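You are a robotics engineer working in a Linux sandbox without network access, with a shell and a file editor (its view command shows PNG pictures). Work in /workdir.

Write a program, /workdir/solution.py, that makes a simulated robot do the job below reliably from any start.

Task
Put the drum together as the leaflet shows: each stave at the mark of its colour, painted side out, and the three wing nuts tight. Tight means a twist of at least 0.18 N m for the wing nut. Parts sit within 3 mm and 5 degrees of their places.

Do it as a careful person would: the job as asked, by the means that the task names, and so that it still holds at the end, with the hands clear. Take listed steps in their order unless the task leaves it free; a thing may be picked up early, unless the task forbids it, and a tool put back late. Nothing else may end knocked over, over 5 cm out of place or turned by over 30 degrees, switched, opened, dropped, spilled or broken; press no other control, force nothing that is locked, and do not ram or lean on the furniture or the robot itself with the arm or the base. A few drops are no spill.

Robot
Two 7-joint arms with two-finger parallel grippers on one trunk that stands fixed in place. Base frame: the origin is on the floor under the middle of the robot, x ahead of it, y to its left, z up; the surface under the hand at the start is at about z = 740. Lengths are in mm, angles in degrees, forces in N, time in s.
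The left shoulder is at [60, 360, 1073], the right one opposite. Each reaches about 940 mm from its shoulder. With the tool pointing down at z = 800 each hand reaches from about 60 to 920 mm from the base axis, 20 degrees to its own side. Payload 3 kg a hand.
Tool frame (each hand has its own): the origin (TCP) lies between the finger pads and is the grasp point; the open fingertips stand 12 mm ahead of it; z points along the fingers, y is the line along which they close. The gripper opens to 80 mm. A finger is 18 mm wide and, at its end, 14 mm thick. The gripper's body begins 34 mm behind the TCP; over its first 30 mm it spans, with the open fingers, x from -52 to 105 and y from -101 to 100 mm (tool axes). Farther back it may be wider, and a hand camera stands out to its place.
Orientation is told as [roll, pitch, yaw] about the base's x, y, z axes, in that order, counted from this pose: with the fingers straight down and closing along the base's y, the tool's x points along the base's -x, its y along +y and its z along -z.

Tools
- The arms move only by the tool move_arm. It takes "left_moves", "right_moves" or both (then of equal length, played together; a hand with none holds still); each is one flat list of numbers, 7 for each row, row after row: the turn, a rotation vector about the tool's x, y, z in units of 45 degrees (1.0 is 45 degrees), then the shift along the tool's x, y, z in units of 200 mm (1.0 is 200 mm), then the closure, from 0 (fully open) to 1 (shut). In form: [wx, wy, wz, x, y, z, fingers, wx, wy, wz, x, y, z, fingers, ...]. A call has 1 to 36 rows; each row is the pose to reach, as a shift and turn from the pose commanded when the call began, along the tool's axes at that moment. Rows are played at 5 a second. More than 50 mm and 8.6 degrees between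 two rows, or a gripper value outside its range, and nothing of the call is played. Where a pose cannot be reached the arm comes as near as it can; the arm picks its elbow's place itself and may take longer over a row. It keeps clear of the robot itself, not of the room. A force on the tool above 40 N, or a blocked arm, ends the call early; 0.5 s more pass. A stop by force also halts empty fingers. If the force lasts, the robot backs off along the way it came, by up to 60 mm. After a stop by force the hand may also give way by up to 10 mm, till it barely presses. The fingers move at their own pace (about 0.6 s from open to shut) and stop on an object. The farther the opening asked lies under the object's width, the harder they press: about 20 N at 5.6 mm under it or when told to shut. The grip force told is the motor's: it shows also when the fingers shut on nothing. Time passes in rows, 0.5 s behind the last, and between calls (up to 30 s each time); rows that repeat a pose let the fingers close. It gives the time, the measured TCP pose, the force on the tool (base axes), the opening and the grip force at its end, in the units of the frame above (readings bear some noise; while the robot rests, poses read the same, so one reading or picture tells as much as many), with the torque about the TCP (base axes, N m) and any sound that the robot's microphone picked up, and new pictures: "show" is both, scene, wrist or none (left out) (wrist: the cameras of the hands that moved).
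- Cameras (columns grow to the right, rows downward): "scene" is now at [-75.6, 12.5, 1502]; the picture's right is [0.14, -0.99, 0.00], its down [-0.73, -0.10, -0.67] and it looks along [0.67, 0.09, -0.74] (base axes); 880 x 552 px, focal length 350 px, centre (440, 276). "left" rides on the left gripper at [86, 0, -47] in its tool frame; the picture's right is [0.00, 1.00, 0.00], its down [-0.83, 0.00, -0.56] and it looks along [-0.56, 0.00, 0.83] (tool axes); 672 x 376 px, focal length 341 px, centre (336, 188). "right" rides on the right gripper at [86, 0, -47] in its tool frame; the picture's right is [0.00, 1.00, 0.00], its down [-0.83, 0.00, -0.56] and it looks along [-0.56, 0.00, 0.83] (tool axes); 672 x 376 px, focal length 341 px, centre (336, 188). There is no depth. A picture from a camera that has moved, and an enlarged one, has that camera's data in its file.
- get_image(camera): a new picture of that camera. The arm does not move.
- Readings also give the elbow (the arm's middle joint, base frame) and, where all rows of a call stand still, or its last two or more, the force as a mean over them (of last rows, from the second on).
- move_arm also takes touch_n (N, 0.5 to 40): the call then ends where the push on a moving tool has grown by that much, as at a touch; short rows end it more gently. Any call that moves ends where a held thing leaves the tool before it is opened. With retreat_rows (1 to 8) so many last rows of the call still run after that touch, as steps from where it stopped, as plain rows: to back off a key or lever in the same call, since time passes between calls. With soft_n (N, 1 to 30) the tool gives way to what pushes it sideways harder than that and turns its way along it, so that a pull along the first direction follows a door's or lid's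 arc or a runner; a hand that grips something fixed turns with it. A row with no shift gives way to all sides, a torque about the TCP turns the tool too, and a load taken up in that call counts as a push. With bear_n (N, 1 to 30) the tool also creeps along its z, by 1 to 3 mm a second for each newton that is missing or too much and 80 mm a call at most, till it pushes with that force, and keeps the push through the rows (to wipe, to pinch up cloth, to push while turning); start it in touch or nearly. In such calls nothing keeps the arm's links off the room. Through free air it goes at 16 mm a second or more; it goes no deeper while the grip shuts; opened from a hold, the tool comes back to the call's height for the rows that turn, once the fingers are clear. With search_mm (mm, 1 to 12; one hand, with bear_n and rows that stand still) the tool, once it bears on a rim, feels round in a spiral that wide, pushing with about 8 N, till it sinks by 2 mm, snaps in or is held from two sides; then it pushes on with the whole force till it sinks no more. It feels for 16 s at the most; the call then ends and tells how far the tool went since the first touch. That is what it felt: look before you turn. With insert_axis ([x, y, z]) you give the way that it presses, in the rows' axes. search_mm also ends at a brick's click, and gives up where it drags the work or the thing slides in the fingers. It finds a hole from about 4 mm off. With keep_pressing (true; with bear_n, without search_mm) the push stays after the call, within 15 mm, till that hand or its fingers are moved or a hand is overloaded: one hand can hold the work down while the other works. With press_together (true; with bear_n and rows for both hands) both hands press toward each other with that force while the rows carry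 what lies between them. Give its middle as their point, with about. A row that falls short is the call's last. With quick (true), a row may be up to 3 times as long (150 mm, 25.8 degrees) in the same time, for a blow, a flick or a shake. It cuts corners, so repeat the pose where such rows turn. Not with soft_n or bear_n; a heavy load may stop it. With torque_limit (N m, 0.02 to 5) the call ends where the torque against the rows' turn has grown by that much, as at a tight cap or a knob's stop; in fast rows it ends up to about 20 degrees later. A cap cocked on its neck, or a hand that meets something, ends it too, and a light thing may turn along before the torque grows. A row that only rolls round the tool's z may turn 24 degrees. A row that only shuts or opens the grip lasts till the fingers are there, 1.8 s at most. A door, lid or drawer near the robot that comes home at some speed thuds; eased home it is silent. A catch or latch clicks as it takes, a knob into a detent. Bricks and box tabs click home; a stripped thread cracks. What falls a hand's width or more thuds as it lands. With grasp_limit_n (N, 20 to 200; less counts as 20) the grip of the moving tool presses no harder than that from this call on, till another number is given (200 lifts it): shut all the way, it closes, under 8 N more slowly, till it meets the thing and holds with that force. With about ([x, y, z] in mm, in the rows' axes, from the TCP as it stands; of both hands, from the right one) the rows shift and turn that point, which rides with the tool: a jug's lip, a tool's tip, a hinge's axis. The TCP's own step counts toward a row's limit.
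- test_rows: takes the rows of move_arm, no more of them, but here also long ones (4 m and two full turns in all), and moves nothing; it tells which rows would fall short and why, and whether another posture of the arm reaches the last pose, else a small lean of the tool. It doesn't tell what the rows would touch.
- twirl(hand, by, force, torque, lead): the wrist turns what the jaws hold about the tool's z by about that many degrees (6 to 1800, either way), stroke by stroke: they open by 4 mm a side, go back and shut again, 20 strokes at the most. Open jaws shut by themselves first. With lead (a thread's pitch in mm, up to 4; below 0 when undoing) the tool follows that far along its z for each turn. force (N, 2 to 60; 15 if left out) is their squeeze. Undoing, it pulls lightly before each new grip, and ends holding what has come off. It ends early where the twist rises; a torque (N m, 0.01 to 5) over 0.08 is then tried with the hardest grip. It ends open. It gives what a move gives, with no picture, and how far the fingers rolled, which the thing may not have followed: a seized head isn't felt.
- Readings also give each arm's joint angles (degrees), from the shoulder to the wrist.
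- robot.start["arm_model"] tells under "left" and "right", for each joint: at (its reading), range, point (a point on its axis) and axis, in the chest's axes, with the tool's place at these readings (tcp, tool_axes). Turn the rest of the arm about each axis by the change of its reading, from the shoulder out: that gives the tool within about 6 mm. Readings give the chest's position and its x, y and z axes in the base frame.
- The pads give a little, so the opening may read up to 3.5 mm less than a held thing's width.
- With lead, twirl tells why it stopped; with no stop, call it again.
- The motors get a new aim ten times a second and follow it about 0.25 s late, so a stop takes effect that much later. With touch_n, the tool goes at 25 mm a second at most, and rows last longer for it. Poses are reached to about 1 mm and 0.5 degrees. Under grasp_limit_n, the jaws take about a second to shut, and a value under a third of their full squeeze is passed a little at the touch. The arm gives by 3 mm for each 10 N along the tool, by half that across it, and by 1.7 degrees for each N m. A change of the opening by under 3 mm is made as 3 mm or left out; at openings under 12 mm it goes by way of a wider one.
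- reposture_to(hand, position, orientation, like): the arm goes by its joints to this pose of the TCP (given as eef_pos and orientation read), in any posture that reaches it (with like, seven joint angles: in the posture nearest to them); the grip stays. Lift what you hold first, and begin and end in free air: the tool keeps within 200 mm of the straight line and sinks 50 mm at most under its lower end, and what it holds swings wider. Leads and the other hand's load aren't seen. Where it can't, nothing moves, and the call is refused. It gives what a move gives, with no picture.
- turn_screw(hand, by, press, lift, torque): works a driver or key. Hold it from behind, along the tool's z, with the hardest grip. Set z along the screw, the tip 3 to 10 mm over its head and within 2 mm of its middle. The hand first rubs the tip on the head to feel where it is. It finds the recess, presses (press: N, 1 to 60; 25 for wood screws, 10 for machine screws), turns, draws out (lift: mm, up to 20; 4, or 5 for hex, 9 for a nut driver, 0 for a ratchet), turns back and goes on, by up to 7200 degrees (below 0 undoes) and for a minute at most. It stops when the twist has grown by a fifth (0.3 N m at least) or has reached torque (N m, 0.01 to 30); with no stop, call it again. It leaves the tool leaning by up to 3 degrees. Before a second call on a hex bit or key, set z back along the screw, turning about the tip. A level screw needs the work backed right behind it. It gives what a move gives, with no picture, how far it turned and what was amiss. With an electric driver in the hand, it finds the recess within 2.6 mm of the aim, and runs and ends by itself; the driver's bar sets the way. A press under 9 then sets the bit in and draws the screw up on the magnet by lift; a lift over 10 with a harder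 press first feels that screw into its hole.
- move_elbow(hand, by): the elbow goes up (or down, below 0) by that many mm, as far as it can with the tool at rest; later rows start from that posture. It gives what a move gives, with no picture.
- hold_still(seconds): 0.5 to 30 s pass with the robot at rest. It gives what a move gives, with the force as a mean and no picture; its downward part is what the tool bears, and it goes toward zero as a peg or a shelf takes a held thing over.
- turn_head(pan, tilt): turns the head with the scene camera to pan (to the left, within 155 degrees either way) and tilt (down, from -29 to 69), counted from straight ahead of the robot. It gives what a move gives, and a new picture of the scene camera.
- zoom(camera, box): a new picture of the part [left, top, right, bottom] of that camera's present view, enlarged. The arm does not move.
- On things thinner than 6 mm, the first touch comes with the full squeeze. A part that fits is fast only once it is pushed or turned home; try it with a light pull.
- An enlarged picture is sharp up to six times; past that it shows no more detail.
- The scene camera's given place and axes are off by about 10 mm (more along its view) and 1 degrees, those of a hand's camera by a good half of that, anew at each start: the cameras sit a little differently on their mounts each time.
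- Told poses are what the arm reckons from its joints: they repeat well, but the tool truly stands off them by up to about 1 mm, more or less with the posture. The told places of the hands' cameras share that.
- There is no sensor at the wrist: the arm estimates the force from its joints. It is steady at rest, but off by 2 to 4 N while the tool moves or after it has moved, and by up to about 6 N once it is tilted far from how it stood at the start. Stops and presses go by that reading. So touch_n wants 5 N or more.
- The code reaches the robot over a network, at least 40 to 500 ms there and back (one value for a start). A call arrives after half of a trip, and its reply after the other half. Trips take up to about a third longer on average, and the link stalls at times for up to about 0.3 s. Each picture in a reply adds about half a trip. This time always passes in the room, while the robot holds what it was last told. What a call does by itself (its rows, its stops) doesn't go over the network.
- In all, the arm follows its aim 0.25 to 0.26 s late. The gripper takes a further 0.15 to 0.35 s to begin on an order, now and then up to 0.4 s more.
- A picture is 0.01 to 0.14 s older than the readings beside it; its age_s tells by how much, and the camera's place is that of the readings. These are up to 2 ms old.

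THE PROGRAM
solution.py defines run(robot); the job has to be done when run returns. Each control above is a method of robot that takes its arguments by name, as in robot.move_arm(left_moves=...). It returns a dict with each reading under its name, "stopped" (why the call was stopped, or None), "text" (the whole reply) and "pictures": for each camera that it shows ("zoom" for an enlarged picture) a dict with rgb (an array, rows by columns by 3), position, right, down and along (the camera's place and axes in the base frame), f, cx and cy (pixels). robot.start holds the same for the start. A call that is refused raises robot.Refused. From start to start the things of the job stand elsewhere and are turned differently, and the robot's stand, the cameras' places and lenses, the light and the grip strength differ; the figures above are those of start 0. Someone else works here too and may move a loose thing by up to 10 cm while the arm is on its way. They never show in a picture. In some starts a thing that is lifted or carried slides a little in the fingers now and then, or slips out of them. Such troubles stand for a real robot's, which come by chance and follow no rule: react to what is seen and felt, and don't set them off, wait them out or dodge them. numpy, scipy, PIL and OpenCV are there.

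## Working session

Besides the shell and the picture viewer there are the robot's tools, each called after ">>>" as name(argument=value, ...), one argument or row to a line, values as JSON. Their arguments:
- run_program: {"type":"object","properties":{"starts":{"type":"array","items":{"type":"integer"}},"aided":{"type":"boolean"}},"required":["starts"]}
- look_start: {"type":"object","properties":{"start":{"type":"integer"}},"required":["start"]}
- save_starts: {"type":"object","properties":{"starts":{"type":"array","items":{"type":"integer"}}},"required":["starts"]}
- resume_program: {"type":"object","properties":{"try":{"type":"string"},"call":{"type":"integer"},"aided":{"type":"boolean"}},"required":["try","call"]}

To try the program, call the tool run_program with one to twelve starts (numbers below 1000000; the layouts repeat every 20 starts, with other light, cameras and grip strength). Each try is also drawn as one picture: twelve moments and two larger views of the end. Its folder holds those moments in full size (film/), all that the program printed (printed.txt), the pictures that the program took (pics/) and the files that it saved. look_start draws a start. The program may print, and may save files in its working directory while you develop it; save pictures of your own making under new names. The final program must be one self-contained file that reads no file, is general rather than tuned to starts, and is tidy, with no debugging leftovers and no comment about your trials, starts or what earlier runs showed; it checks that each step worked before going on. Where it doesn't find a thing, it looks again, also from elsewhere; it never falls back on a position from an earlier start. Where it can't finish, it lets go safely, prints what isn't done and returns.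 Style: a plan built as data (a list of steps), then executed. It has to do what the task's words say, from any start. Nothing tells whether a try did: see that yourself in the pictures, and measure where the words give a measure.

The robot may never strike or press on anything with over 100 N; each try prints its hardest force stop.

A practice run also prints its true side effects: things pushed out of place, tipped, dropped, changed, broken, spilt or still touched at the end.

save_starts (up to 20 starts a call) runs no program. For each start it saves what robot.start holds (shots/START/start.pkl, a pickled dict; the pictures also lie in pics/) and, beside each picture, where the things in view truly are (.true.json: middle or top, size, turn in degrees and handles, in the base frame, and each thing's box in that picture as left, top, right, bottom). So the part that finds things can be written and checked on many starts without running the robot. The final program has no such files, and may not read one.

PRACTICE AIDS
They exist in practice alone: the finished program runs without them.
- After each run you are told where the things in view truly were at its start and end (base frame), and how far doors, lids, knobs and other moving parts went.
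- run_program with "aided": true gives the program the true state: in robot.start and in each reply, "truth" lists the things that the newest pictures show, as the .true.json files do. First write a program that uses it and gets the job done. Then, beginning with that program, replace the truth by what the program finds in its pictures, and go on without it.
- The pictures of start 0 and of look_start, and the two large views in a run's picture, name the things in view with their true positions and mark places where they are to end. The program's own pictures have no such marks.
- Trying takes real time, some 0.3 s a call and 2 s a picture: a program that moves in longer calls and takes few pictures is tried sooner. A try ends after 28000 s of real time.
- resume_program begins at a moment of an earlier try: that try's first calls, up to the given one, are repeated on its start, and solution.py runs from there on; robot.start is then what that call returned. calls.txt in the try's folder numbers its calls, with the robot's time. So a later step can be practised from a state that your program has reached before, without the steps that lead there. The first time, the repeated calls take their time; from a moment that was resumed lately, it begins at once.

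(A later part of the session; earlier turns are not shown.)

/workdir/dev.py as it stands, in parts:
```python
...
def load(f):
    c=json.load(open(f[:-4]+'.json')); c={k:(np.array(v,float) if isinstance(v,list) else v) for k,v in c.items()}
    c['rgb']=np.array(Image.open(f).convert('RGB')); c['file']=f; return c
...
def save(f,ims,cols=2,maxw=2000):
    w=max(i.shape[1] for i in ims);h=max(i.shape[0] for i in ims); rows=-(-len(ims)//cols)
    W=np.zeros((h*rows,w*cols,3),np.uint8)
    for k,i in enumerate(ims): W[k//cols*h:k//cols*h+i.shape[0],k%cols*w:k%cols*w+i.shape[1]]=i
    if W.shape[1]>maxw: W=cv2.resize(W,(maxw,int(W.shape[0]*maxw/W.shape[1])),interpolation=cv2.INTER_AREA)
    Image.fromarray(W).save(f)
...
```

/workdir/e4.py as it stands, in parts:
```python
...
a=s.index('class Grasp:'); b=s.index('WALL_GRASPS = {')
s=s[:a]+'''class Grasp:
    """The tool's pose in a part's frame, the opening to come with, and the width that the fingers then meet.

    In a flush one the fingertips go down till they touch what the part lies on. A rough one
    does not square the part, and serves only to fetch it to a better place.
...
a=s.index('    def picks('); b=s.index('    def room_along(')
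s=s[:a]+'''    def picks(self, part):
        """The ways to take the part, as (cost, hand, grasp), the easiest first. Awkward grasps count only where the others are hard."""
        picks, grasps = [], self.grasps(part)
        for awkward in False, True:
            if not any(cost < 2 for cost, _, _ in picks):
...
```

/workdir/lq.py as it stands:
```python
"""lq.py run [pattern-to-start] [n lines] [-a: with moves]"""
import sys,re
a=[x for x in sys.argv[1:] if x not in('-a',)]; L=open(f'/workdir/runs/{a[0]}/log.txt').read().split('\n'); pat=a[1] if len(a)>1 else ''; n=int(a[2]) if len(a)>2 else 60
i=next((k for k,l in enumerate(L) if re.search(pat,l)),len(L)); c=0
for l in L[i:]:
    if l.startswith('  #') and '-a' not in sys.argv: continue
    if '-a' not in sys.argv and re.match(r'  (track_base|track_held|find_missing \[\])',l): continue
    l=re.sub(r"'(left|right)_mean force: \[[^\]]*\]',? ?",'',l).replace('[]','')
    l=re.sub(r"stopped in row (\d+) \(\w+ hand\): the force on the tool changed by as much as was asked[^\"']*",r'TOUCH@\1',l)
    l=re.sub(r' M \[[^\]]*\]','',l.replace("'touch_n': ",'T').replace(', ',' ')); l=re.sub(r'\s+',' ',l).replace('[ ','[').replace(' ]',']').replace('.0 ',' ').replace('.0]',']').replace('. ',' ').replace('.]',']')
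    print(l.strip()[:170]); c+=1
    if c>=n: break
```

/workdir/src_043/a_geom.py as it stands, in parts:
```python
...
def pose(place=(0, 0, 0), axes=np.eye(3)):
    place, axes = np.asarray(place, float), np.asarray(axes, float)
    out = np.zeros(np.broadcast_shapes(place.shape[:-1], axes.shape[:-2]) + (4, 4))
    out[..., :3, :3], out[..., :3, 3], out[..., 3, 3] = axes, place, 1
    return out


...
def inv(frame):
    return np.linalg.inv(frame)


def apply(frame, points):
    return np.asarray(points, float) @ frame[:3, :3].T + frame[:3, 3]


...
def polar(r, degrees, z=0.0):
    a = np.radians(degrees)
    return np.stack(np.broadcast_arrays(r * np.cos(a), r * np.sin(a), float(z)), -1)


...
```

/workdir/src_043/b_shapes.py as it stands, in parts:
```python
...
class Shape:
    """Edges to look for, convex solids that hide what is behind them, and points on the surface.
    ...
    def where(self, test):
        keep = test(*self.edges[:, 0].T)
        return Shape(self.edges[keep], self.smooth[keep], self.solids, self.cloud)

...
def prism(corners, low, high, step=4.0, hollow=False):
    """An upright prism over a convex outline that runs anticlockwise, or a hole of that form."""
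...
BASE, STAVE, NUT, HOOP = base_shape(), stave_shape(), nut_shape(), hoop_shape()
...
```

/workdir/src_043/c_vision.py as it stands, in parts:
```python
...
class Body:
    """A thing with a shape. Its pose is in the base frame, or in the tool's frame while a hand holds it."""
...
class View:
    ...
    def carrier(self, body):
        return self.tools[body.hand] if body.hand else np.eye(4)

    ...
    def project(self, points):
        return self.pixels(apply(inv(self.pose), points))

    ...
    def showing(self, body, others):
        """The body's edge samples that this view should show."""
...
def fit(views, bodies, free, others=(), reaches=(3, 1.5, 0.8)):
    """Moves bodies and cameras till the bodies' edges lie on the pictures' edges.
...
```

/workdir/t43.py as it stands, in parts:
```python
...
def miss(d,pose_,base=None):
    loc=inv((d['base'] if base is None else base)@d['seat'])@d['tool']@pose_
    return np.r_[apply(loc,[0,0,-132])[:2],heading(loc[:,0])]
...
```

```bash
cd /workdir && cat > t44.py <<'E'
from t43 import *
from t43 import _SHAPES,_CLS
import io
def loadD(f):
    class U(pickle.Unpickler):
        def persistent_load(s,k): return None if k=='R' else (_SHAPES if k[0]=='S' else _CLS)[k[1:]]
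    return U(open(f,'rb')).load()
def fresh(d):
    for v in d['views']: v.image=cv2.GaussianBlur(np.sqrt(v.rgb.astype(np.float32)+8)*20,(0,0),0.6); v.fields={}; v.explained=None
def stale(d):
    for v in d['views']: v.image=None; v.fields={}; v.explained=None
outline=np.vstack([[[-20.9,58,0],[20.9,58,0]],polar(69,np.linspace(70.2,109.8,11))])-[0,63.5,0]
dense=prism(outline,-120,0,0.6).where(lambda x,y,z:(z<-119.9)&(abs(x)>20.95)&(y<1.4))
ST2=STAVE+Shape(dense.edges,dense.smooth)
if __name__=='__main__':
  for f in '/tmp/d0.pk','/tmp/d1.pk':
    for d in loadD(f):
        fresh(d); close,scene=d['views']; others=d['others']
        base=[o for o in others if o.kind=='base'][0]
        res=[miss(d,d['pose'])]
        p=Body('stave',ST2,d['first'],d['hand'])
        fit([close],[p],{p:(np.eye(4),[0.7,.5,.3,1.5,1.5,1.5])},others,(2,1,.6)); res.append(miss(d,p.pose))
        e=close.showing(p,others); nb=((e[:,0,2]<-119.9)&(e[:,0,2]>-120.1)).sum()
        res.append(miss(d,d['first']))
        print(d['run'][-3:],d['step'],'OK ' if d['ok'] else '-- ',*[np.round(r[:2],1) for r in res],round(res[0][2],1),nb,flush=True); stale(d)
E
python t44.py
```

```text
121 0 OK  [-0.5  0.5] [0.3 0.6] [-0.9  0.6] 0.4 23
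121 1 OK  [0.2 0.3] [-0.1  0.5] [-0.1  0.2] -0.3 21
121 2 OK  [-0.7  0.2] [-0.8  0.3] [-0.5  0.1] 0.3 21
121 3 OK  [0.7 0.3] [-1.9  0.7] [-0.8  0.5] 0.0 22
121 4 OK  [0.  0.7] [-0.8  0.8] [0.3 0.4] -0.1 22
121 5 OK  [-0.1  0.3] [1.6 0.3] [0.4 0.2] -0.1 23
121 6 OK  [-0.5  0.3] [0.9 0.5] [-0.4  0.6] -0.0 23
121 7 --  [ 0.  -0.1] [0.1 0.1] [ 0.8 -0.2] 0.0 19
121 7 --  [ 0.3 -1. ] [-0.2 -0.8] [ 1.1 -1.7] 0.1 23
121 7 --  [0.3 0.3] [-0.1  0.6] [ 1.4 -0.6] -0.3 22
121 7 --  [-1.4 -0.2] [-1.3  0. ] [-0.3 -0.8] -0.4 21
121 7 OK  [-0.9  0.7] [-1.4  1.1] [-0. -0.] -0.3 23
121 8 --  [ 0.  -0.6] [-0.6 -0.4] [ 0.  -0.9] 0.1 20
121 8 OK  [-0.2  0.8] [-0.8  0.9] [-0.4  1. ] -0.1 20
125 0 OK  [0.1 0.1] [0.7 0.3] [-1.6  0.3] -0.2 21
125 1 OK  [-0.1  0.6] [-0.3  0.6] [0.2 0.3] 0.0 25
125 2 OK  [-0.2  0.7] [-0.3  0.8] [-0.3  0.2] 0.2 25
125 3 OK  [0.5 1. ] [-2.1  1.2] [-1.7  1.7] 0.1 21
125 4 OK  [-0.   0.9] [-0.7  1.2] [0.7 1.1] 0.1 25
125 5 OK  [0.1 0.3] [1.3 0.3] [-0.5  0.3] -0.1 21
125 6 OK  [-0.1  0.1] [1.  0.4] [-0.5 -0.2] -0.3 21
125 7 OK  [0.4 0. ] [-1.1  0.3] [0.7 0.3] 0.1 25
125 8 --  [-0.1 -0.4] [-0.3 -0.5] [-0.7 -0. ] -0.1 25
125 8 OK  [-0.8  0.6] [-1.4  0.6] [-1.2  0.9] 0.3 25
126 0 OK  [-0.1  0.2] [-0.1  0. ] [-0.1  0.1] -0.3 25
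126 1 OK  [-0.4  0.5] [-0.7  0.5] [-0.9  1. ] -0.0 36
126 2 --  [-0.1  0.4] [-2.7  0.5] [-2.1  0.9] 0.3 36
126 2 --  [-1.5  0.5] [-5.2  0.6] [-4.6  1.1] -0.1 36
126 2 --  [0.7 0.1] [-4.   0.3] [-3.6  1.1] -0.4 36
126 2 --  [-1.1  0.6] [-4.8  0.9] [-4.4  1.8] -0.1 36
126 2 --  [-0.6  0.6] [-3.1  0.7] [-3.3  1.6] 0.1 36
126 2 --  [-0.  -0.8] [-2.9 -0.7] [-2.7 -0. ] -0.0 36
126 2 --  [-1.8 -0.2] [-5.  -0.1] [-4.8  0.5] 0.0 36
126 2 --  [-0.5 -1.1] [-4.2 -1. ] [-4.1 -0.1] -0.3 36
126 2 --  [ 0.8 -0.9] [-2.3 -0.8] [-2.5 -0.1] 0.1 36
126 2 OK  [1.6 0.6] [-1.6  0.7] [-2.2  1.2] 0.1 36
126 3 --  [ 0.9 -0.1] [0.8 0. ] [ 2.4 -0.6] -0.2 16
126 3 --  [ 0.1 -0. ] [ 1.7 -0.1] [ 0.9 -0.6] 0.3 19
126 3 --  [ 2.  -0.4] [ 2.1 -0.4] [ 3.5 -1.1] -0.0 17
126 3 --  [-0.5  1.2] [1.1 1. ] [2.1 0.6] 0.3 18
126 3 --  [0.4 1.2] [3.5 0.8] [ 3.8 -0.2] 0.4 18
126 3 --  [ 0.6 -1. ] [ 6.  -1.6] [ 4.6 -2.3] 0.4 20
126 3 --  [-0.7 -1.4] [ 4.  -1.9] [ 3.2 -2.6] 0.0 19
126 3 --  [ 0.2 -1.9] [ 5.7 -2.6] [ 4.2 -3. ] -0.2 18
126 3 --  [ 1.2 -1.1] [ 6.7 -1.8] [ 5.6 -2.6] 0.3 20
126 3 OK  [2.3 0.1] [ 7.9 -0.6] [ 8.1 -0.9] -0.0 20
126 4 OK  [-0.2  0. ] [-0.5  0.3] [-0.4  0.4] -0.3 17
126 5 --  [-1.   0.4] [-1.5  0.3] [-1.3  0. ] 0.4 25
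126 5 OK  [0.6 0.6] [1.  0.6] [1.  0.9] -0.1 25
126 6 OK  [0.2 0.2] [0.5 0.1] [0.2 0.4] -0.1 24
126 7 --  [-0.  0.] [0.5 0.1] [3.1 0.5] 0.0 15
126 7 --  [ 0.3 -0.7] [ 4.7 -1.1] [ 3.8 -1.2] -0.1 21
126 7 --  [ 1.2 -0.6] [ 6.7 -1.1] [ 6.  -0.9] 0.3 20
126 7 OK  [-1.   0.7] [2.9 0.2] [3.6 0.1] 0.1 18
126 8 OK  [-0.3  0.3] [-0.5 -0.7] [-0.8 -0.2] -0.2 36
131 0 OK  [-0.6  0.3] [0.2 0.6] [0.2 0.2] 0.2 23
131 1 --  [0.4 0.3] [-0.1  0.4] [0.4 0.7] 0.2 23
131 1 OK  [-0.3  0.9] [-0.6  0.9] [0.1 0.9] -0.1 23
131 2 OK  [0.2 0.8] [-0.   0.8] [0.4 1. ] 0.2 23
131 3 --  [-0.2  0.3] [-0.6  0.5] [0.4 0.1] -0.2 20
131 3 --  [-0.3  0.7] [-0.4  0.8] [0.5 0.5] -0.2 22
131 3 --  [ 1.3 -0.9] [ 2.6 -1.4] [ 3.9 -1.6] 0.2 19
131 3 --  [-0.1  1.2] [0.4 1.4] [0.9 0.1] 0.1 23
131 3 OK  [1.2 1.8] [0.7 1.8] [0.7 1.3] 0.1 22
131 4 --  [-1.  -0.2] [-1.8 -0. ] [-0.6 -0. ] -0.0 22
131 4 OK  [-0.5  0.5] [-1.5  0.7] [-0.4  1.2] -0.1 24
131 5 OK  [-0.5 -0. ] [1.4 0.2] [0.6 0.4] 0.3 23
131 6 --  [0.1 0.1] [4.6 0.5] [2.  1.6] 0.2 20
131 6 --  [-0.1  0.3] [4.1 0.7] [2.5 0.4] -0.1 23
131 6 --  [ 2.  -0.1] [8.2 0.5] [7.2 0.6] -0.1 22
131 6 --  [-1.6  0.5] [1.7 0.8] [4.3 0.2] -0.0 23
131 6 --  [-0.2  1.1] [5.5 1.6] [7.9 0.8] -0.2 22
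131 6 --  [ 0.4 -0.9] [ 6.1 -0.4] [ 9.  -0.8] 0.3 23
131 6 --  [-0.9 -0.2] [5.8 0.5] [ 7.9 -0.8] -0.4 23
131 6 --  [ 0.4 -1.5] [11.8 -0.5] [11.4 -1.5] -0.1 22
131 6 --  [ 1.3 -0.9] [12.  -0.1] [13.1 -1. ] -0.1 23
131 6 --  [ 1.6 -0. ] [11.5  0.9] [12.7 -0.5] -0.0 23
131 6 --  [1.6 1.1] [13.8  2.1] [13.5  1.5] 0.1 22
131 6 --  [-0.1  1.3] [13.9  2.5] [13.6  1.6] -0.1 23
131 6 --  [-0.7  1.9] [13.1  2.9] [14.3  2.6] -0.4 23
131 6 --  [-1.7 -0.2] [5.2 0.3] [ 7.9 -0.2] 0.1 23
131 6 OK  [-0.2  0.3] [0.8 0.4] [0.  0.5] -0.2 20
131 7 OK  [0.3 0.6] [-1.6  0.9] [0.  1.2] -0.1 17
135 0 OK  [0.3 1. ] [0.9 1.2] [0.2 1.4] 0.1 21
135 1 OK  [0.3 0.8] [-0.3  0.9] [0.7 1.1] -0.0 23
135 2 OK  [-0.   0.9] [-0.3  0.9] [1.6 0.8] 0.2 23
135 3 OK  [-0.3  0.3] [-0.1  0.3] [0.1 0.3] -0.1 23
135 4 OK  [ 0.2 -0.1] [-0.8  0.1] [ 0.9 -0.2] -0.1 22
135 5 OK  [-0.3  0.3] [1.4 0.5] [0.  0.6] 0.2 23
135 6 --  [0.2 0.4] [3.6 0.5] [2.1 1. ] -0.3 17
135 6 --  [0.3 0.8] [4.9 1.2] [4.  1.8] 0.0 23
135 6 --  [1.4 0.5] [5.2 0.7] [5.  1.8] 0.3 19
135 6 OK  [-0.7  0.4] [1.  0.6] [1.7 1.6] 0.5 22
135 7 --  [ 0.8 -1. ] [-0.1 -0.9] [ 1.  -1.5] 0.2 23
135 7 --  [-0.3 -1.5] [-1.9 -1.5] [-0.4 -1.7] -0.0 22
135 7 --  [1.2 0.6] [-0.8  0.9] [0.7 1.2] -0.0 22
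135 7 OK  [0.2 0.2] [-1.6  0.8] [-0.3  1.2] 0.2 23
135 8 OK  [0.1 0.6] [-0.5  0.7] [0.3 0.8] -0.0 25
136 0 OK  [0.2 0.6] [0.7 0.8] [-0.   0.7] 0.1 23
136 1 --  [-0.4 -1.1] [-1.1 -1. ] [-0.3 -0.5] -0.0 23
136 1 --  [-1.  -0.6] [-2.1 -0.3] [-1.8  0.5] 0.2 23
136 1 OK  [0.2 0.6] [-0.1  0.7] [0.4 1. ] -0.3 23
136 2 OK  [ 0.  -0.2] [ 1.9 -0.3] [ 2.5 -0.8] -0.2 23
136 3 OK  [0.9 0.5] [-1.2  0.6] [-0.8  0.3] -0.1 22
136 4 OK  [0.3 0.1] [-0.8  0.3] [ 0.3 -0.1] -0.2 21
136 5 OK  [-0.2  0.1] [-0.7  0.4] [0.8 0.6] -0.1 23
136 6 --  [0.6 0.1] [4.2 0.5] [3.2 1. ] 0.2 20
136 6 --  [0.6 0.4] [4.6 0.7] [3.9 1.3] -0.0 22
136 6 OK  [-0.4  0.4] [1.3 0.8] [1.3 1.6] 0.4 23
136 7 --  [ 0.2 -0.1] [ 2.  -0.2] [ 1.1 -0.7] 0.4 22
136 7 OK  [0.1 0.3] [-0.1  0.6] [ 1.2 -1. ] 0.1 23
136 8 --  [-0.7  0.2] [-0.7  0.1] [-1.  -0.1] -0.3 19
136 8 --  [-0.4 -0.2] [-1. -0.] [-1.6  0.6] 0.0 23
136 8 OK  [ 0.6 -0.3] [ 0.6 -0.5] [-0.5  1. ] -0.1 21
```

```bash
cd /workdir && cat > t45.py <<'E'
from t44 import *
ims=[];rows=[]
for f in '/tmp/d0.pk','/tmp/d1.pk':
    for d in loadD(f):
        fresh(d); close,scene=d['views']; others=d['others']
        p=Body('stave',ST2,d['pose'],d['hand'])
        if d['ok'] or d['step']==6:
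            sg=np.sign((inv(d['base']@d['seat'])@d['tool'])[0,0])
            fit([close],[p],{p:(np.eye(4),[0.7,.5,.3,1.5,1.5,1.5])},others,(2,1,.6))
            if d['ok']: rows.append((sg*miss(d,d['pose'])[0],sg*miss(d,p.pose)[0],d['pose'][2,3]))
            if d['run'][-3:] in('125','136') :
                p.pose=d['pose']
                c=close.project(apply(close.carrier(p)@p.pose,[[22*np.sign(p.pose[0,0]),-2,-120]]))[0].round().astype(int); s=6; lo=np.maximum(c-22,0)
                im=cv2.resize(close.rgb[lo[1]:lo[1]+44,lo[0]:lo[0]+44],None,fx=s,fy=s,interpolation=cv2.INTER_CUBIC); im=(255*(im/255.)**.7).astype(np.uint8)
                e=close.showing(p,others)
                for u in close.project(apply(close.carrier(p)@p.pose,e[:,0])): cv2.circle(im,tuple(np.round(((u-lo)*s-.5)*16).astype(int).tolist()),18,(0,255,0),-1,cv2.LINE_AA,4)
                cv2.putText(im,'%s:%d %s %.1f'%(d['run'][-3:],d['step'],d['ok'],sg*miss(d,d['pose'])[0]),(2,14),0,.5,(255,255,0),1); ims.append(im)
        stale(d)
rows=np.array(rows); print(rows.round(1).T); print(np.median(rows,0),rows.std(0))
ims=ims[:20]+[0*ims[0]]*(20-len(ims))
Image.fromarray(np.vstack([np.hstack(ims[i:i+5]) for i in range(0,20,5)])).save('v/a.png')
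E
python t45.py
```

```text
[[ 0.5  0.2 -0.7  0.7  0.   0.1  0.5 -0.9 -0.2 -0.1 -0.1 -0.2  0.5 -0.  -0.1  0.1  0.4 -0.8  0.1 -0.4  1.6  2.3 -0.2 -0.6 -0.2 -1.  -0.3  0.6 -0.3  0.2  1.2 -0.5  0.5  0.2  0.3 -0.3  0.3 -0.  -0.3
   0.2  0.3  0.7  0.2  0.1 -0.2  0.2  0.   0.9  0.3 -0.2  0.4  0.1  0.6]
 [-0.2 -0.  -0.7  1.  -0.8 -1.6 -0.9 -1.3 -0.7 -0.7 -0.3 -0.2  2.5 -0.7 -1.2 -1.  -1.1 -1.3  0.1 -0.7  2.8  1.9 -0.9 -0.9 -0.5 -1.4 -0.4 -0.1 -0.5 -0.   0.8 -1.4 -1.5 -0.7  0.5 -0.9 -0.3 -0.3 -0.1
  -0.8 -1.5 -1.  -1.6 -0.5 -0.7 -0.  -0.2  2.  -0.8 -0.7 -1.2 -0.1  0.5]
 [-4.8 -4.4 -3.9 -4.3 -5.1 -4.5 -4.4 -5.  -4.6 -4.8 -4.9 -4.8 -4.2 -4.7 -4.6 -4.6 -4.9 -4.2 -4.2 -5.8 -5.3 -4.6 -5.3 -4.5 -4.8 -3.7 -3.9 -5.1 -4.8 -4.2 -4.5 -5.6 -3.8 -4.9 -4.4 -4.1 -4.2 -4.  -3.
  -4.5 -3.1 -3.6 -4.  -4.  -4.2 -5.3 -5.1 -4.  -4.8 -4.1 -4.4 -5.  -3.3]]
[ 0.12 -0.68 -4.46] [0.57 0.96 0.58]
```

View /workdir/v/a.png

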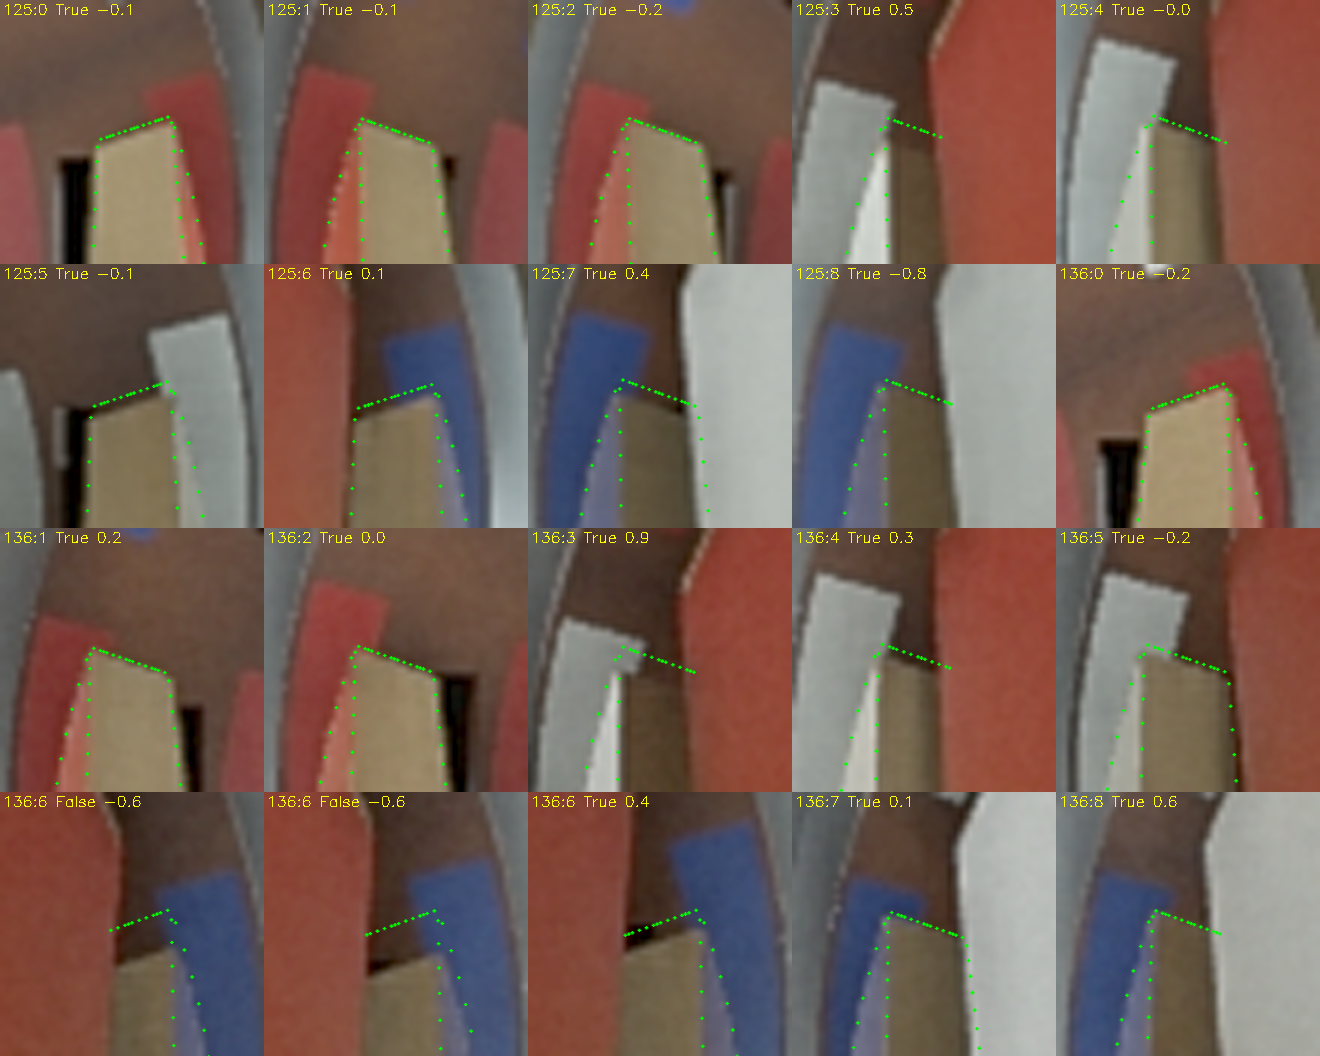

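```bash
cd /workdir && python lq.py 043_start135 "step 9" 75 -a | cut -c1-150
```

```text
== step 9 ring call 274 t 466.0
first_move ring [535 -104 739 -0 -0 -2] 0.62 right grasp [-67 0 21 0 -0 90] seat (1.2s)
# 275 l 23 t 472.9 [381.5 601.2 1099.7] [0.2 -0.2 0] F [0.2 1.4 -0.6] w 20.2 0.1
# 276 r 23 t 478.6 [468.4 -102.1 797.4] [0 0 88.1] F [-0.7 -0.3 -0.6] w 40.3 0.1
spot ring 0.67 at [534.54 -103.76 739.1] moved [-0.92 0.7 0.09] [0.09 -0.52 0] (0.1s)
# 278 r 2 t 480.1 [467.4 -102.4 786.9] [-0.1 0 88.6] F [-1.7 -0.8 -0.5] w 40.3 0.2
# 279 r 7 {T7.0} t 482.2 [466.7 -101.5 759.2] [-0.1 0.1 88.1] F [-0.6 -0.3 -1.2] w 40.3 0
# 280 r 2 t 483.9 [466.6 -101.6 759.3] [0 0 88.1] F [-0.9 -0.2 -1] w 21.2 30.6
# 281 r 5 {T10} t 485.5 [466.8 -101.8 783.8] [0 0.1 88.1] F [-1.8 -0.7 -1.8] w 21.2 31
# 282 r 17 t 489.8 [574 71.1 933.3] [0 0.1 119.9] F [-1.4 0.9 -1.4] w 21.2 31
track_base [630.37 105.34 739.24 0 0.04 0.03] sup [0.71 0.62] scene off [-1.2 1.02 -0.19 0.02 -0 0.02] (0.2s)
track_held 0.67 [0.66 0.53] moved [0.12 -0.22 0.19 0.83 0.3 0.58] (0.4s)
# 285 r 2 t 491.9 [571.6 71 925.8] [0.6 -0.5 120.3] F [-0.8 0.6 -1.5] w 21.2 30.7
# 286 r 3 {T7.0} t 493.2 [572.1 72 914.8] [0.8 -0.1 120.3] F [-0.9 0.2 -1.5] w 21.2 31.2
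track_base [630.4 105.57 738.93 -0 0.04 0.03] sup [0.72 0.65] scene off [-1.19 1.26 -0.43 0.01 -0.01 0] (0.2s)
track_held 0.63 [0.59 0.5] moved [-0.18 -0.08 0.41 0.28 -0.03 -0.9] (0.4s)
# 289 r 3 t 495.6 [571.7 71.9 909.4] [1.4 -0.3 119.8] F [-1.8 -0.4 -0.2] w 21.2 31
# 290 r 3 t 496.8 [572 71.6 909.3] [1.4 -0.3 119.3] F [-0.6 0 -0.4] w 21.2 30.6
# 291 r 3 t 498.1 [572.1 71.5 909] [1 -0.1 119.8] F [-0.4 -0.6 -1.3] w 21.2 31.5
# 292 r 4 t 499.6 [572 72.1 909.1] [1.1 -0.4 119.3] F [-1.6 0 -1.2] w 21.2 30.6
# 293 r 7 {T7.0} t 501.6 [571.6 71.8 902.2] [1.1 -0.4 119.4] F [-1.1 0.1 -1.4] w 21.2 31
# 294 r 4 {T9} t 503.1 [572.1 72.2 898.4] [0.5 -0.3 119.2] F [-1.6 -0.7 2.9] w 21.2 30.8
# 295 r 2 t 504.8 [571.9 72.2 898.3] [0.5 -0.2 119.2] F [-0.8 -0.3 -0.9] w 31.3 0.1
# 296 r 5 t 506.5 [572.4 72.1 934.1] [1 -0.4 119.2] F [-2.3 0.1 -0.4] w 31.3 0.1
spot ring 0.52 at [630.81 105.26 878.31] moved [0.31 -0.32 -0.62] [0.31 -0.48 0] (0.1s)
== step 10 head call 297 t 506.5
first_move head [723 -105 740 0 0 0] 0.46 right grasp [-64 -37 24 0 -0 120] seat (0.6s)
# 298 r 13 t 510.9 [660 -141.1 801.3] [0.3 -0.3 120] F [-1.6 0.9 1.4] w 20.2 0
spot head 0.54 at [722.09 -104.31 739.74] moved [-0.69 0.51 0.08] [-0.24 -0.04 -0] (0.1s)
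# 300 r 2 t 512.5 [658.7 -141 790] [-0.2 -0.1 120] F [-1.4 -0.5 0.4] w 20.2 0
# 301 r 7 {T7.0} t 514.5 [658.5 -140.7 763.4] [0.1 0.4 120] F [-1.1 0.2 1.3] w 20.2 0
# 302 r 2 t 515.8 [658.6 -140.7 763.6] [0.2 0.3 120] F [-0.7 0.7 2.1] w 7.2 30.9
# 303 r 5 {T10} t 517.5 [658.5 -141 787.3] [0.2 0.3 120] F [-0.5 0.7 -1.6] w 7.2 31.3
# 304 r 20 t 522.5 [558.5 123.9 951.7] [0.1 0.1 75.2] F [-1.9 -0.3 -0.9] w 7.2 31.2
track_base [630.12 105.1 739.48 -0 0 -0.07] sup [0.7 0.75] scene off [-1.21 0.86 -0.29 0.05 -0.01 -0.01] (0.2s)
track_held 0.55 [0.49 0.62] moved [-2.75 -1.11 -0.31 -0.32 -0.03 0.72] (0.5s)
# 307 r 2 t 524.7 [557.5 122.2 943.4] [0 0.5 75.7] F [-2.7 0.3 -0.2] w 7.2 31
# 308 r 3 {T7.0} t 526 [557.4 122.2 932.8] [0 0.5 75.7] F [-2.2 0.9 0.2] w 7.2 30.9
track_base [630.32 105.07 739.48 -0 0 -0.09] sup [0.72 0.77] scene off [-1.07 0.82 -0.16 0.04 -0 0.01] (0.2s)
track_held 0.55 [0.38 0.53] moved [0.04 -0.28 0.23 0.38 0.02 0.27] (0.5s)
# 311 r 3 t 528.4 [557.7 122 927.5] [0.2 0 75.7] F [-1.5 0.4 -0.5] w 7.2 30.9
# 312 r 3 t 529.7 [557.9 122.1 926.9] [0.2 0.5 76.2] F [-1.2 -0.8 -0.6] w 7.2 30.8
# 313 r 4 t 531.2 [557.4 122 927.3] [0.4 0.1 75.7] F [-2.1 0.3 -1.5] w 7.2 30.5
# 314 r 3 t 532.5 [556.9 122.4 927.8] [0.3 0.6 75.7] F [-1.4 -1.2 -0.7] w 7.2 31.3
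# 315 r 7 {T7.0} t 534.5 [557 122.3 919.9] [0.3 0.6 75.7] F [-1.7 -0.5 -0.7] w 7.2 30.9
# 316 r 4 {T9} t 536 [557.4 122.4 917.6] [0.2 0.4 75.7] F [-2.9 -1.7 5.4] w 7.2 31
# 317 r 2 t 537.9 [557.3 122.5 917.7] [0.3 0.5 75.7] F [-1.7 -0.5 0.2] w 17.3 0
# 318 r 5 t 539.5 [557.1 122.4 951.4] [0.3 0.5 75.7] F [-1.6 -0.1 -0.6] w 17.3 0.1
spot head 0.49 at [630.13 105.85 893.59] moved [-0.2 0.77 0.11] [-0.14 0.19 0] (0.1s)
== step 11 hoop call 319 t 539.5
first_move hoop [531 354 740 0 -0 31] 0.79 left grasp [-82 0 19 -0 -0 -90] seat (0.5s)
# 320 r 25 t 546.1 [382.6 -601.5 1098.6] [0.2 -0.2 0.2] F [-1.4 -0.9 -0.5] w 17.3 0.1
# 321 l 18 t 550.4 [457.4 310.3 797.9] [-0.3 0.1 -59.4] F [-0.3 -0.9 -0.3] w 17.3 0
spot hoop 0.72 at [530.32 354.06 739.56] moved [-0.31 -0.22 -0.39] [-0.18 0.05 -0.23] (0.1s)
# 323 l 2 t 551.8 [459.9 312.2 784.2] [0.2 -0.1 -59.4] F [0 0.6 0.3] w 17.3 0
# 324 l 7 {T7.0} t 553.8 [459.2 312.6 759] [0.2 -0.1 -59.4] F [-0.7 1.4 0.4] w 17.3 0
# 325 l 2 t 555.4 [459.3 312.7 759.1] [0.1 -0.1 -59.3] F [-0.3 1.8 0.4] w 5 31.1
# 326 l 5 {T10} t 557 [459.7 312.5 782.6] [-0.3 0 -59.3] F [-1 0.9 -2.6] w 5 31
# 327 l 17 t 561.2 [547.1 105 971.9] [0.4 0.1 -90.2] F [-0.4 1.9 -1.6] w 5 30.8
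track_base [630.97 104.37 739.41 -0 -0 -0.01] sup [0.7 0.67] scene off [-0.8 0.13 0.2 0.02 0.01 0.02] (0.2s)
track_held 0.9 [0.81 0.81] moved [0.46 0.68 -0.36 0.99 -0.13 -0.22] (0.6s)
# 330 l 2 t 563.6 [547.4 104.9 964.3] [1 -0.3 -90.1] F [-0.5 0.1 -0.5] w 5 30.8
# 331 l 2 {T7.0} t 564.7 [548 104.8 953.7] [1.1 0.3 -90.1] F [-1 0.6 -0.8] w 5 30.7
track_base [630.52 104.41 739.43 -0 0 -0.01] sup [0.7 0.67] scene off [-1.05 0.08 -0.07 0.03 -0.02 0.06] (0.2s)
track_held 0.86 [0.78 0.77] moved [-0.44 -0.29 0.33 0.34 -0.07 0.16] (0.5s)
# 334 l 3 t 567.2 [547.8 104.7 949.8] [1.5 0.1 -89.8] F [-0.5 1 -1.3] w 5 31.6
# 335 l 3 t 568.4 [547.4 105 948.5] [1.5 0.1 -89.8] F [-0.9 0.9 -1] w 5 31.3
# 336 l 4 t 569.9 [548 105.1 949] [1.2 0 -90.3] F [-1.7 0 -1.3] w 5 30.9
# 337 l 3 t 571.2 [547.5 105.3 949.1] [1.4 0.1 -89.8] F [0.6 -1.3 -1.3] w 5 30.6
# 338 l 7 {T7.0} t 573.2 [547.7 105.2 942.1] [1.4 0.1 -89.8] F [0.4 0.8 -0.7] w 5 31.2
# 339 l 13 {T9} t 576.1 [547.6 105 928.2] [1.4 0.1 -89.8] F [-1 0.7 0.8] w 5 31.1 ["TOUCH@11's line as far along as the tool got"]
# 340 l 2 t 577.4 [547.6 105.1 928.3] [1.4 0.1 -89.8] F [-0.5 0.2 0.1] w 15.1 0.1
# 341 l 5 t 579.1 [546.7 105.2 966.4] [1.4 0.1 -89.8] F [0.3 0.3 -0.7] w 15.1 0
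spot hoop 0.86 at [631.71 104.97 902.78] moved [1.19 0.55 0.35] [-0 0.02 -0.06] (0.1s)
== step 12 buffer call 342 t 579.1
```

View /workdir/runs/043_start135/film.png

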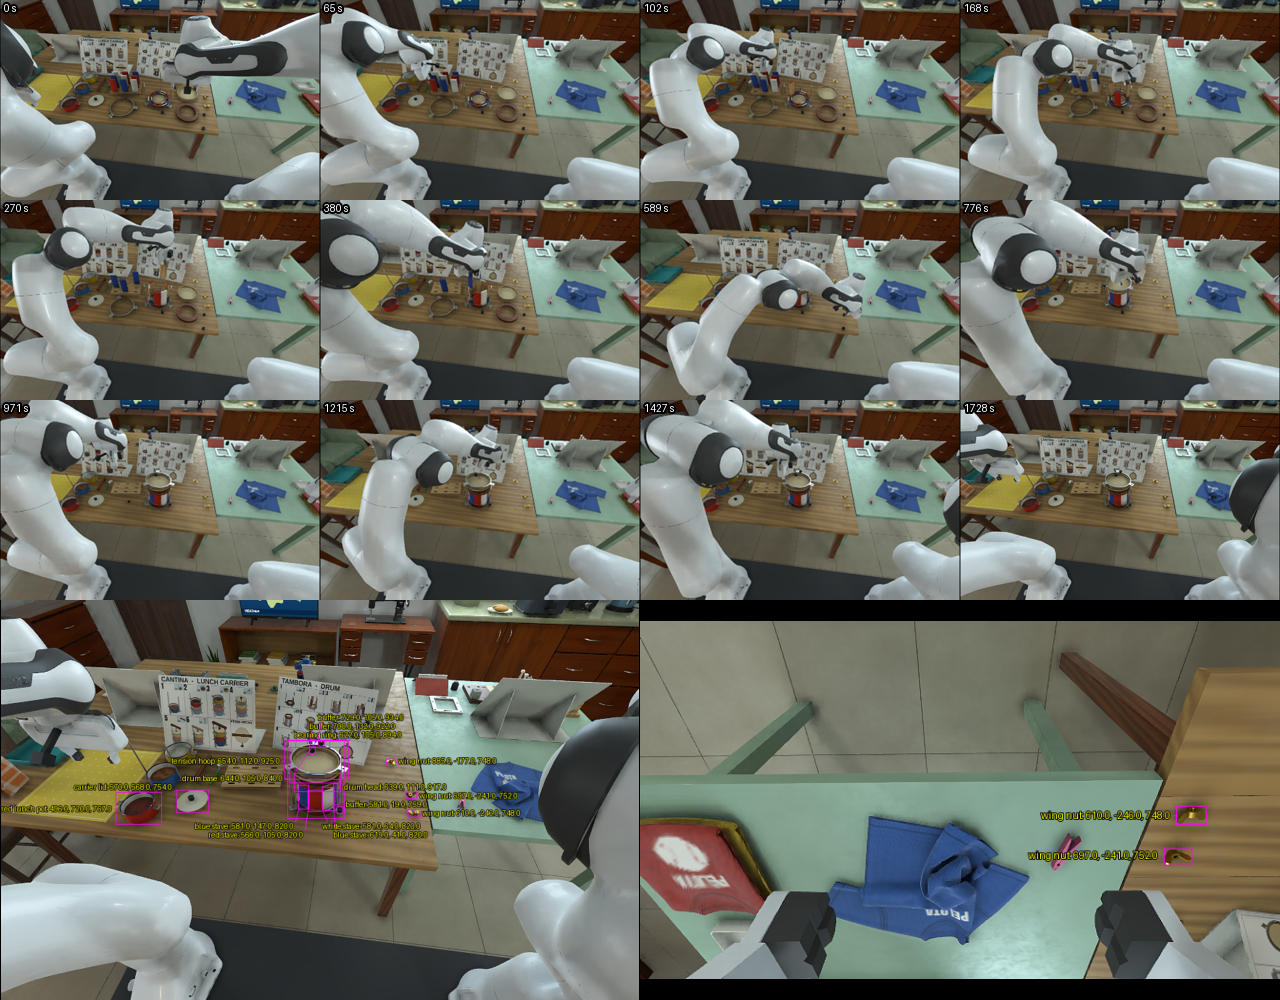

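```bash
cd /workdir && python lq.py 043_start135 "step 12" 64 -a | grep -v "^spot\|^track" | cut -c1-165
```

```text
== step 12 buffer call 342 t 579.1
first_move buffer [534 -220 739 -0 0 91] 0.86 left grasp [-0 -0 14 1 0 -151] seat (5.7s)
# 343 l 16 t 589.2 [533.4 -219.8 791.4] [0 0 -60.1] F [-0.7 1.9 0.7] w 33.8 0
# 345 l 2 t 590.6 [534.1 -220.2 779.8] [0 0 -60.1] F [-0.1 2.1 0.7] w 33.8 0.1
# 346 l 7 {T7.0} t 592.7 [533.6 -221.3 752.8] [0 0 -60.1] F [-0.7 1.2 1.3] w 33.8 0
# 347 l 2 t 594.1 [533.5 -221.3 752.8] [0 0 -60.1] F [-0.7 1.2 1.3] w 19.1 30.9
# 348 l 5 {T10} t 595.8 [533.3 -221.3 777.3] [0 0 -60.1] F [-0.2 1.6 -0.6] w 19.1 30.9
# 349 l 22 t 601 [728.5 105 978] [0.2 -0.4 -45.2] F [-0.5 0.9 1] w 19.1 31.2
# 352 l 2 t 603.1 [729.8 103.7 969.7] [-0.1 0.5 -46.2] F [0.3 0.8 0.1] w 19.1 31.2
# 353 l 2 {T7.0} t 604.2 [731 103.2 962.8] [-0.1 0.4 -46.2] F [0.1 1.1 0.8] w 19.1 30.7
# 356 l 3 t 606.5 [730.7 103.1 956.5] [0 -0.3 -46.1] F [0.2 2.1 0.5] w 19.1 30.6
# 357 l 7 {T7.0} t 608.6 [730.7 103 949.5] [0 -0.3 -46.1] F [0.5 0.8 -0.3] w 19.1 31.6
# 358 l 11 {T9} t 611.5 [731.2 102.5 931.9] [0.1 -0.3 -46.1] F [-0.3 1.2 6] w 19.1 31.1
# 359 l 2 t 613.4 [731.1 102.5 932] [0 -0.2 -46.1] F [0.2 0.9 1.2] w 29.2 0.1
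# 360 l 5 t 615 [729.8 103 966.3] [0 -0.2 -46.1] F [-0.2 -0.4 -0.3] w 29.2 0
== step 13 buffer call 361 t 615.0
first_move buffer [424 -205 739 1 -0 -156] 0.93 right grasp [-1 -0 16 -17 -2 -173] seat (6.2s)
# 362 l 22 t 626.7 [378.5 598.9 1100.1] [0.1 0.1 0.1] F [0.8 0.3 0.1] w 29.2 0
# 363 r 20 t 632 [417.9 -208.2 791.7] [-0.1 -11.9 30] F [-1 0.6 -0.6] w 34.2 0
# 365 r 2 t 633.4 [419.2 -206.5 780.8] [-0.1 -11.9 30] F [-1.7 0.9 0] w 34.2 0
# 366 r 7 {T7.0} t 635.6 [424.4 -203 755] [0.3 -12.1 29.8] F [-2 0 -0.2] w 34.2 0.1
# 367 r 2 t 637.3 [424.4 -202.5 755.2] [0.4 -12.1 29.9] F [-1.9 -0.2 -0.3] w 18.7 30.6
# 368 r 5 {T10} t 639 [424.8 -202.4 779.1] [0.4 -12.1 29.9] F [-2.1 -0.3 -1.5] w 18.7 31
# 369 r 24 t 644.6 [581.5 191.5 980.1] [0.1 -12.3 51.1] F [-2.5 0.5 -0.6] w 18.7 30.5
# 372 r 2 t 646.7 [582.6 192.1 972.4] [0.4 -11.9 51.6] F [-3 0.2 -0.2] w 18.7 30.5
# 373 r 2 {T7.0} t 647.8 [581.5 193.1 964] [0.1 -12.3 51.6] F [-2.7 -0.1 -0.4] w 18.7 31
# 376 r 3 t 650.3 [581.4 192.9 958.2] [0.1 -12.2 51.1] F [-3.1 1.4 -0.2] w 18.7 31
# 377 r 4 t 651.8 [582.1 192.5 958.5] [0.1 -12.9 51.1] F [-1.9 0.3 -1.4] w 18.7 31.4
# 378 r 7 {T7.0} t 653.8 [582.2 192.7 951.5] [0.1 -12.9 51.1] F [-1.7 -0.1 -1.5] w 18.7 30.6
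# 379 r 11 {T9} t 656.7 [582.6 193.3 934.1] [0.1 -13 51.1] F [-2.1 -0.4 5.7] w 18.7 31.1
# 380 r 2 t 658.6 [582.6 193 934.2] [0.1 -12.9 51.1] F [-1.4 0.2 -0.5] w 28.4 0.1
# 381 r 5 t 660.2 [576.8 186.2 967.2] [0.1 -12.9 51.1] F [-1.5 -1.2 -0.7] w 28.4 0
== step 14 buffer call 382 t 660.2
first_move buffer [518 65 739 0 -0 41] 2.25 right grasp [1 -0 16 -1 -12 -11] seat (0.8s)
# 383 r 11 t 664.1 [514 61.8 864.2] [-0.2 -12.3 30.1] F [-2.7 -0.6 4.2] w 33.5 0.1 ['stops so far: 1 the hardest at 40 N' 'stopped in row 10 (right hand): the force 
!! TROUBLE the right arm fell short: stopped in row 10 (right hand): the force on the tool passed its limit at 40 N (the readings are from after the stop); the comma
== survey call 383 t 664.1
# 384 r 25 t 669.9 [380.5 -600.2 1100.3] [0 0.3 0.3] F [-1.3 0.6 0.2] w 33.5 0.2 ['stops so far: 1 the hardest at 40 N']
# 392 l 17 t 678.3 [630.2 192.8 988.7] [-0.1 0 -89] F [-1 1.7 -0.7] w 79.6 0.1 ['stops so far: 1 the hardest at 40 N']
# 394 l 20 t 683.3 [564.9 47 988.7] [0.1 -0.1 40.7] F [0.3 1.4 -0.9] w 79.6 0.1 ['stops so far: 1 the hardest at 40 N']
review (0.7s)
find_missing (0.0s)
find_missing (0.0s)
```

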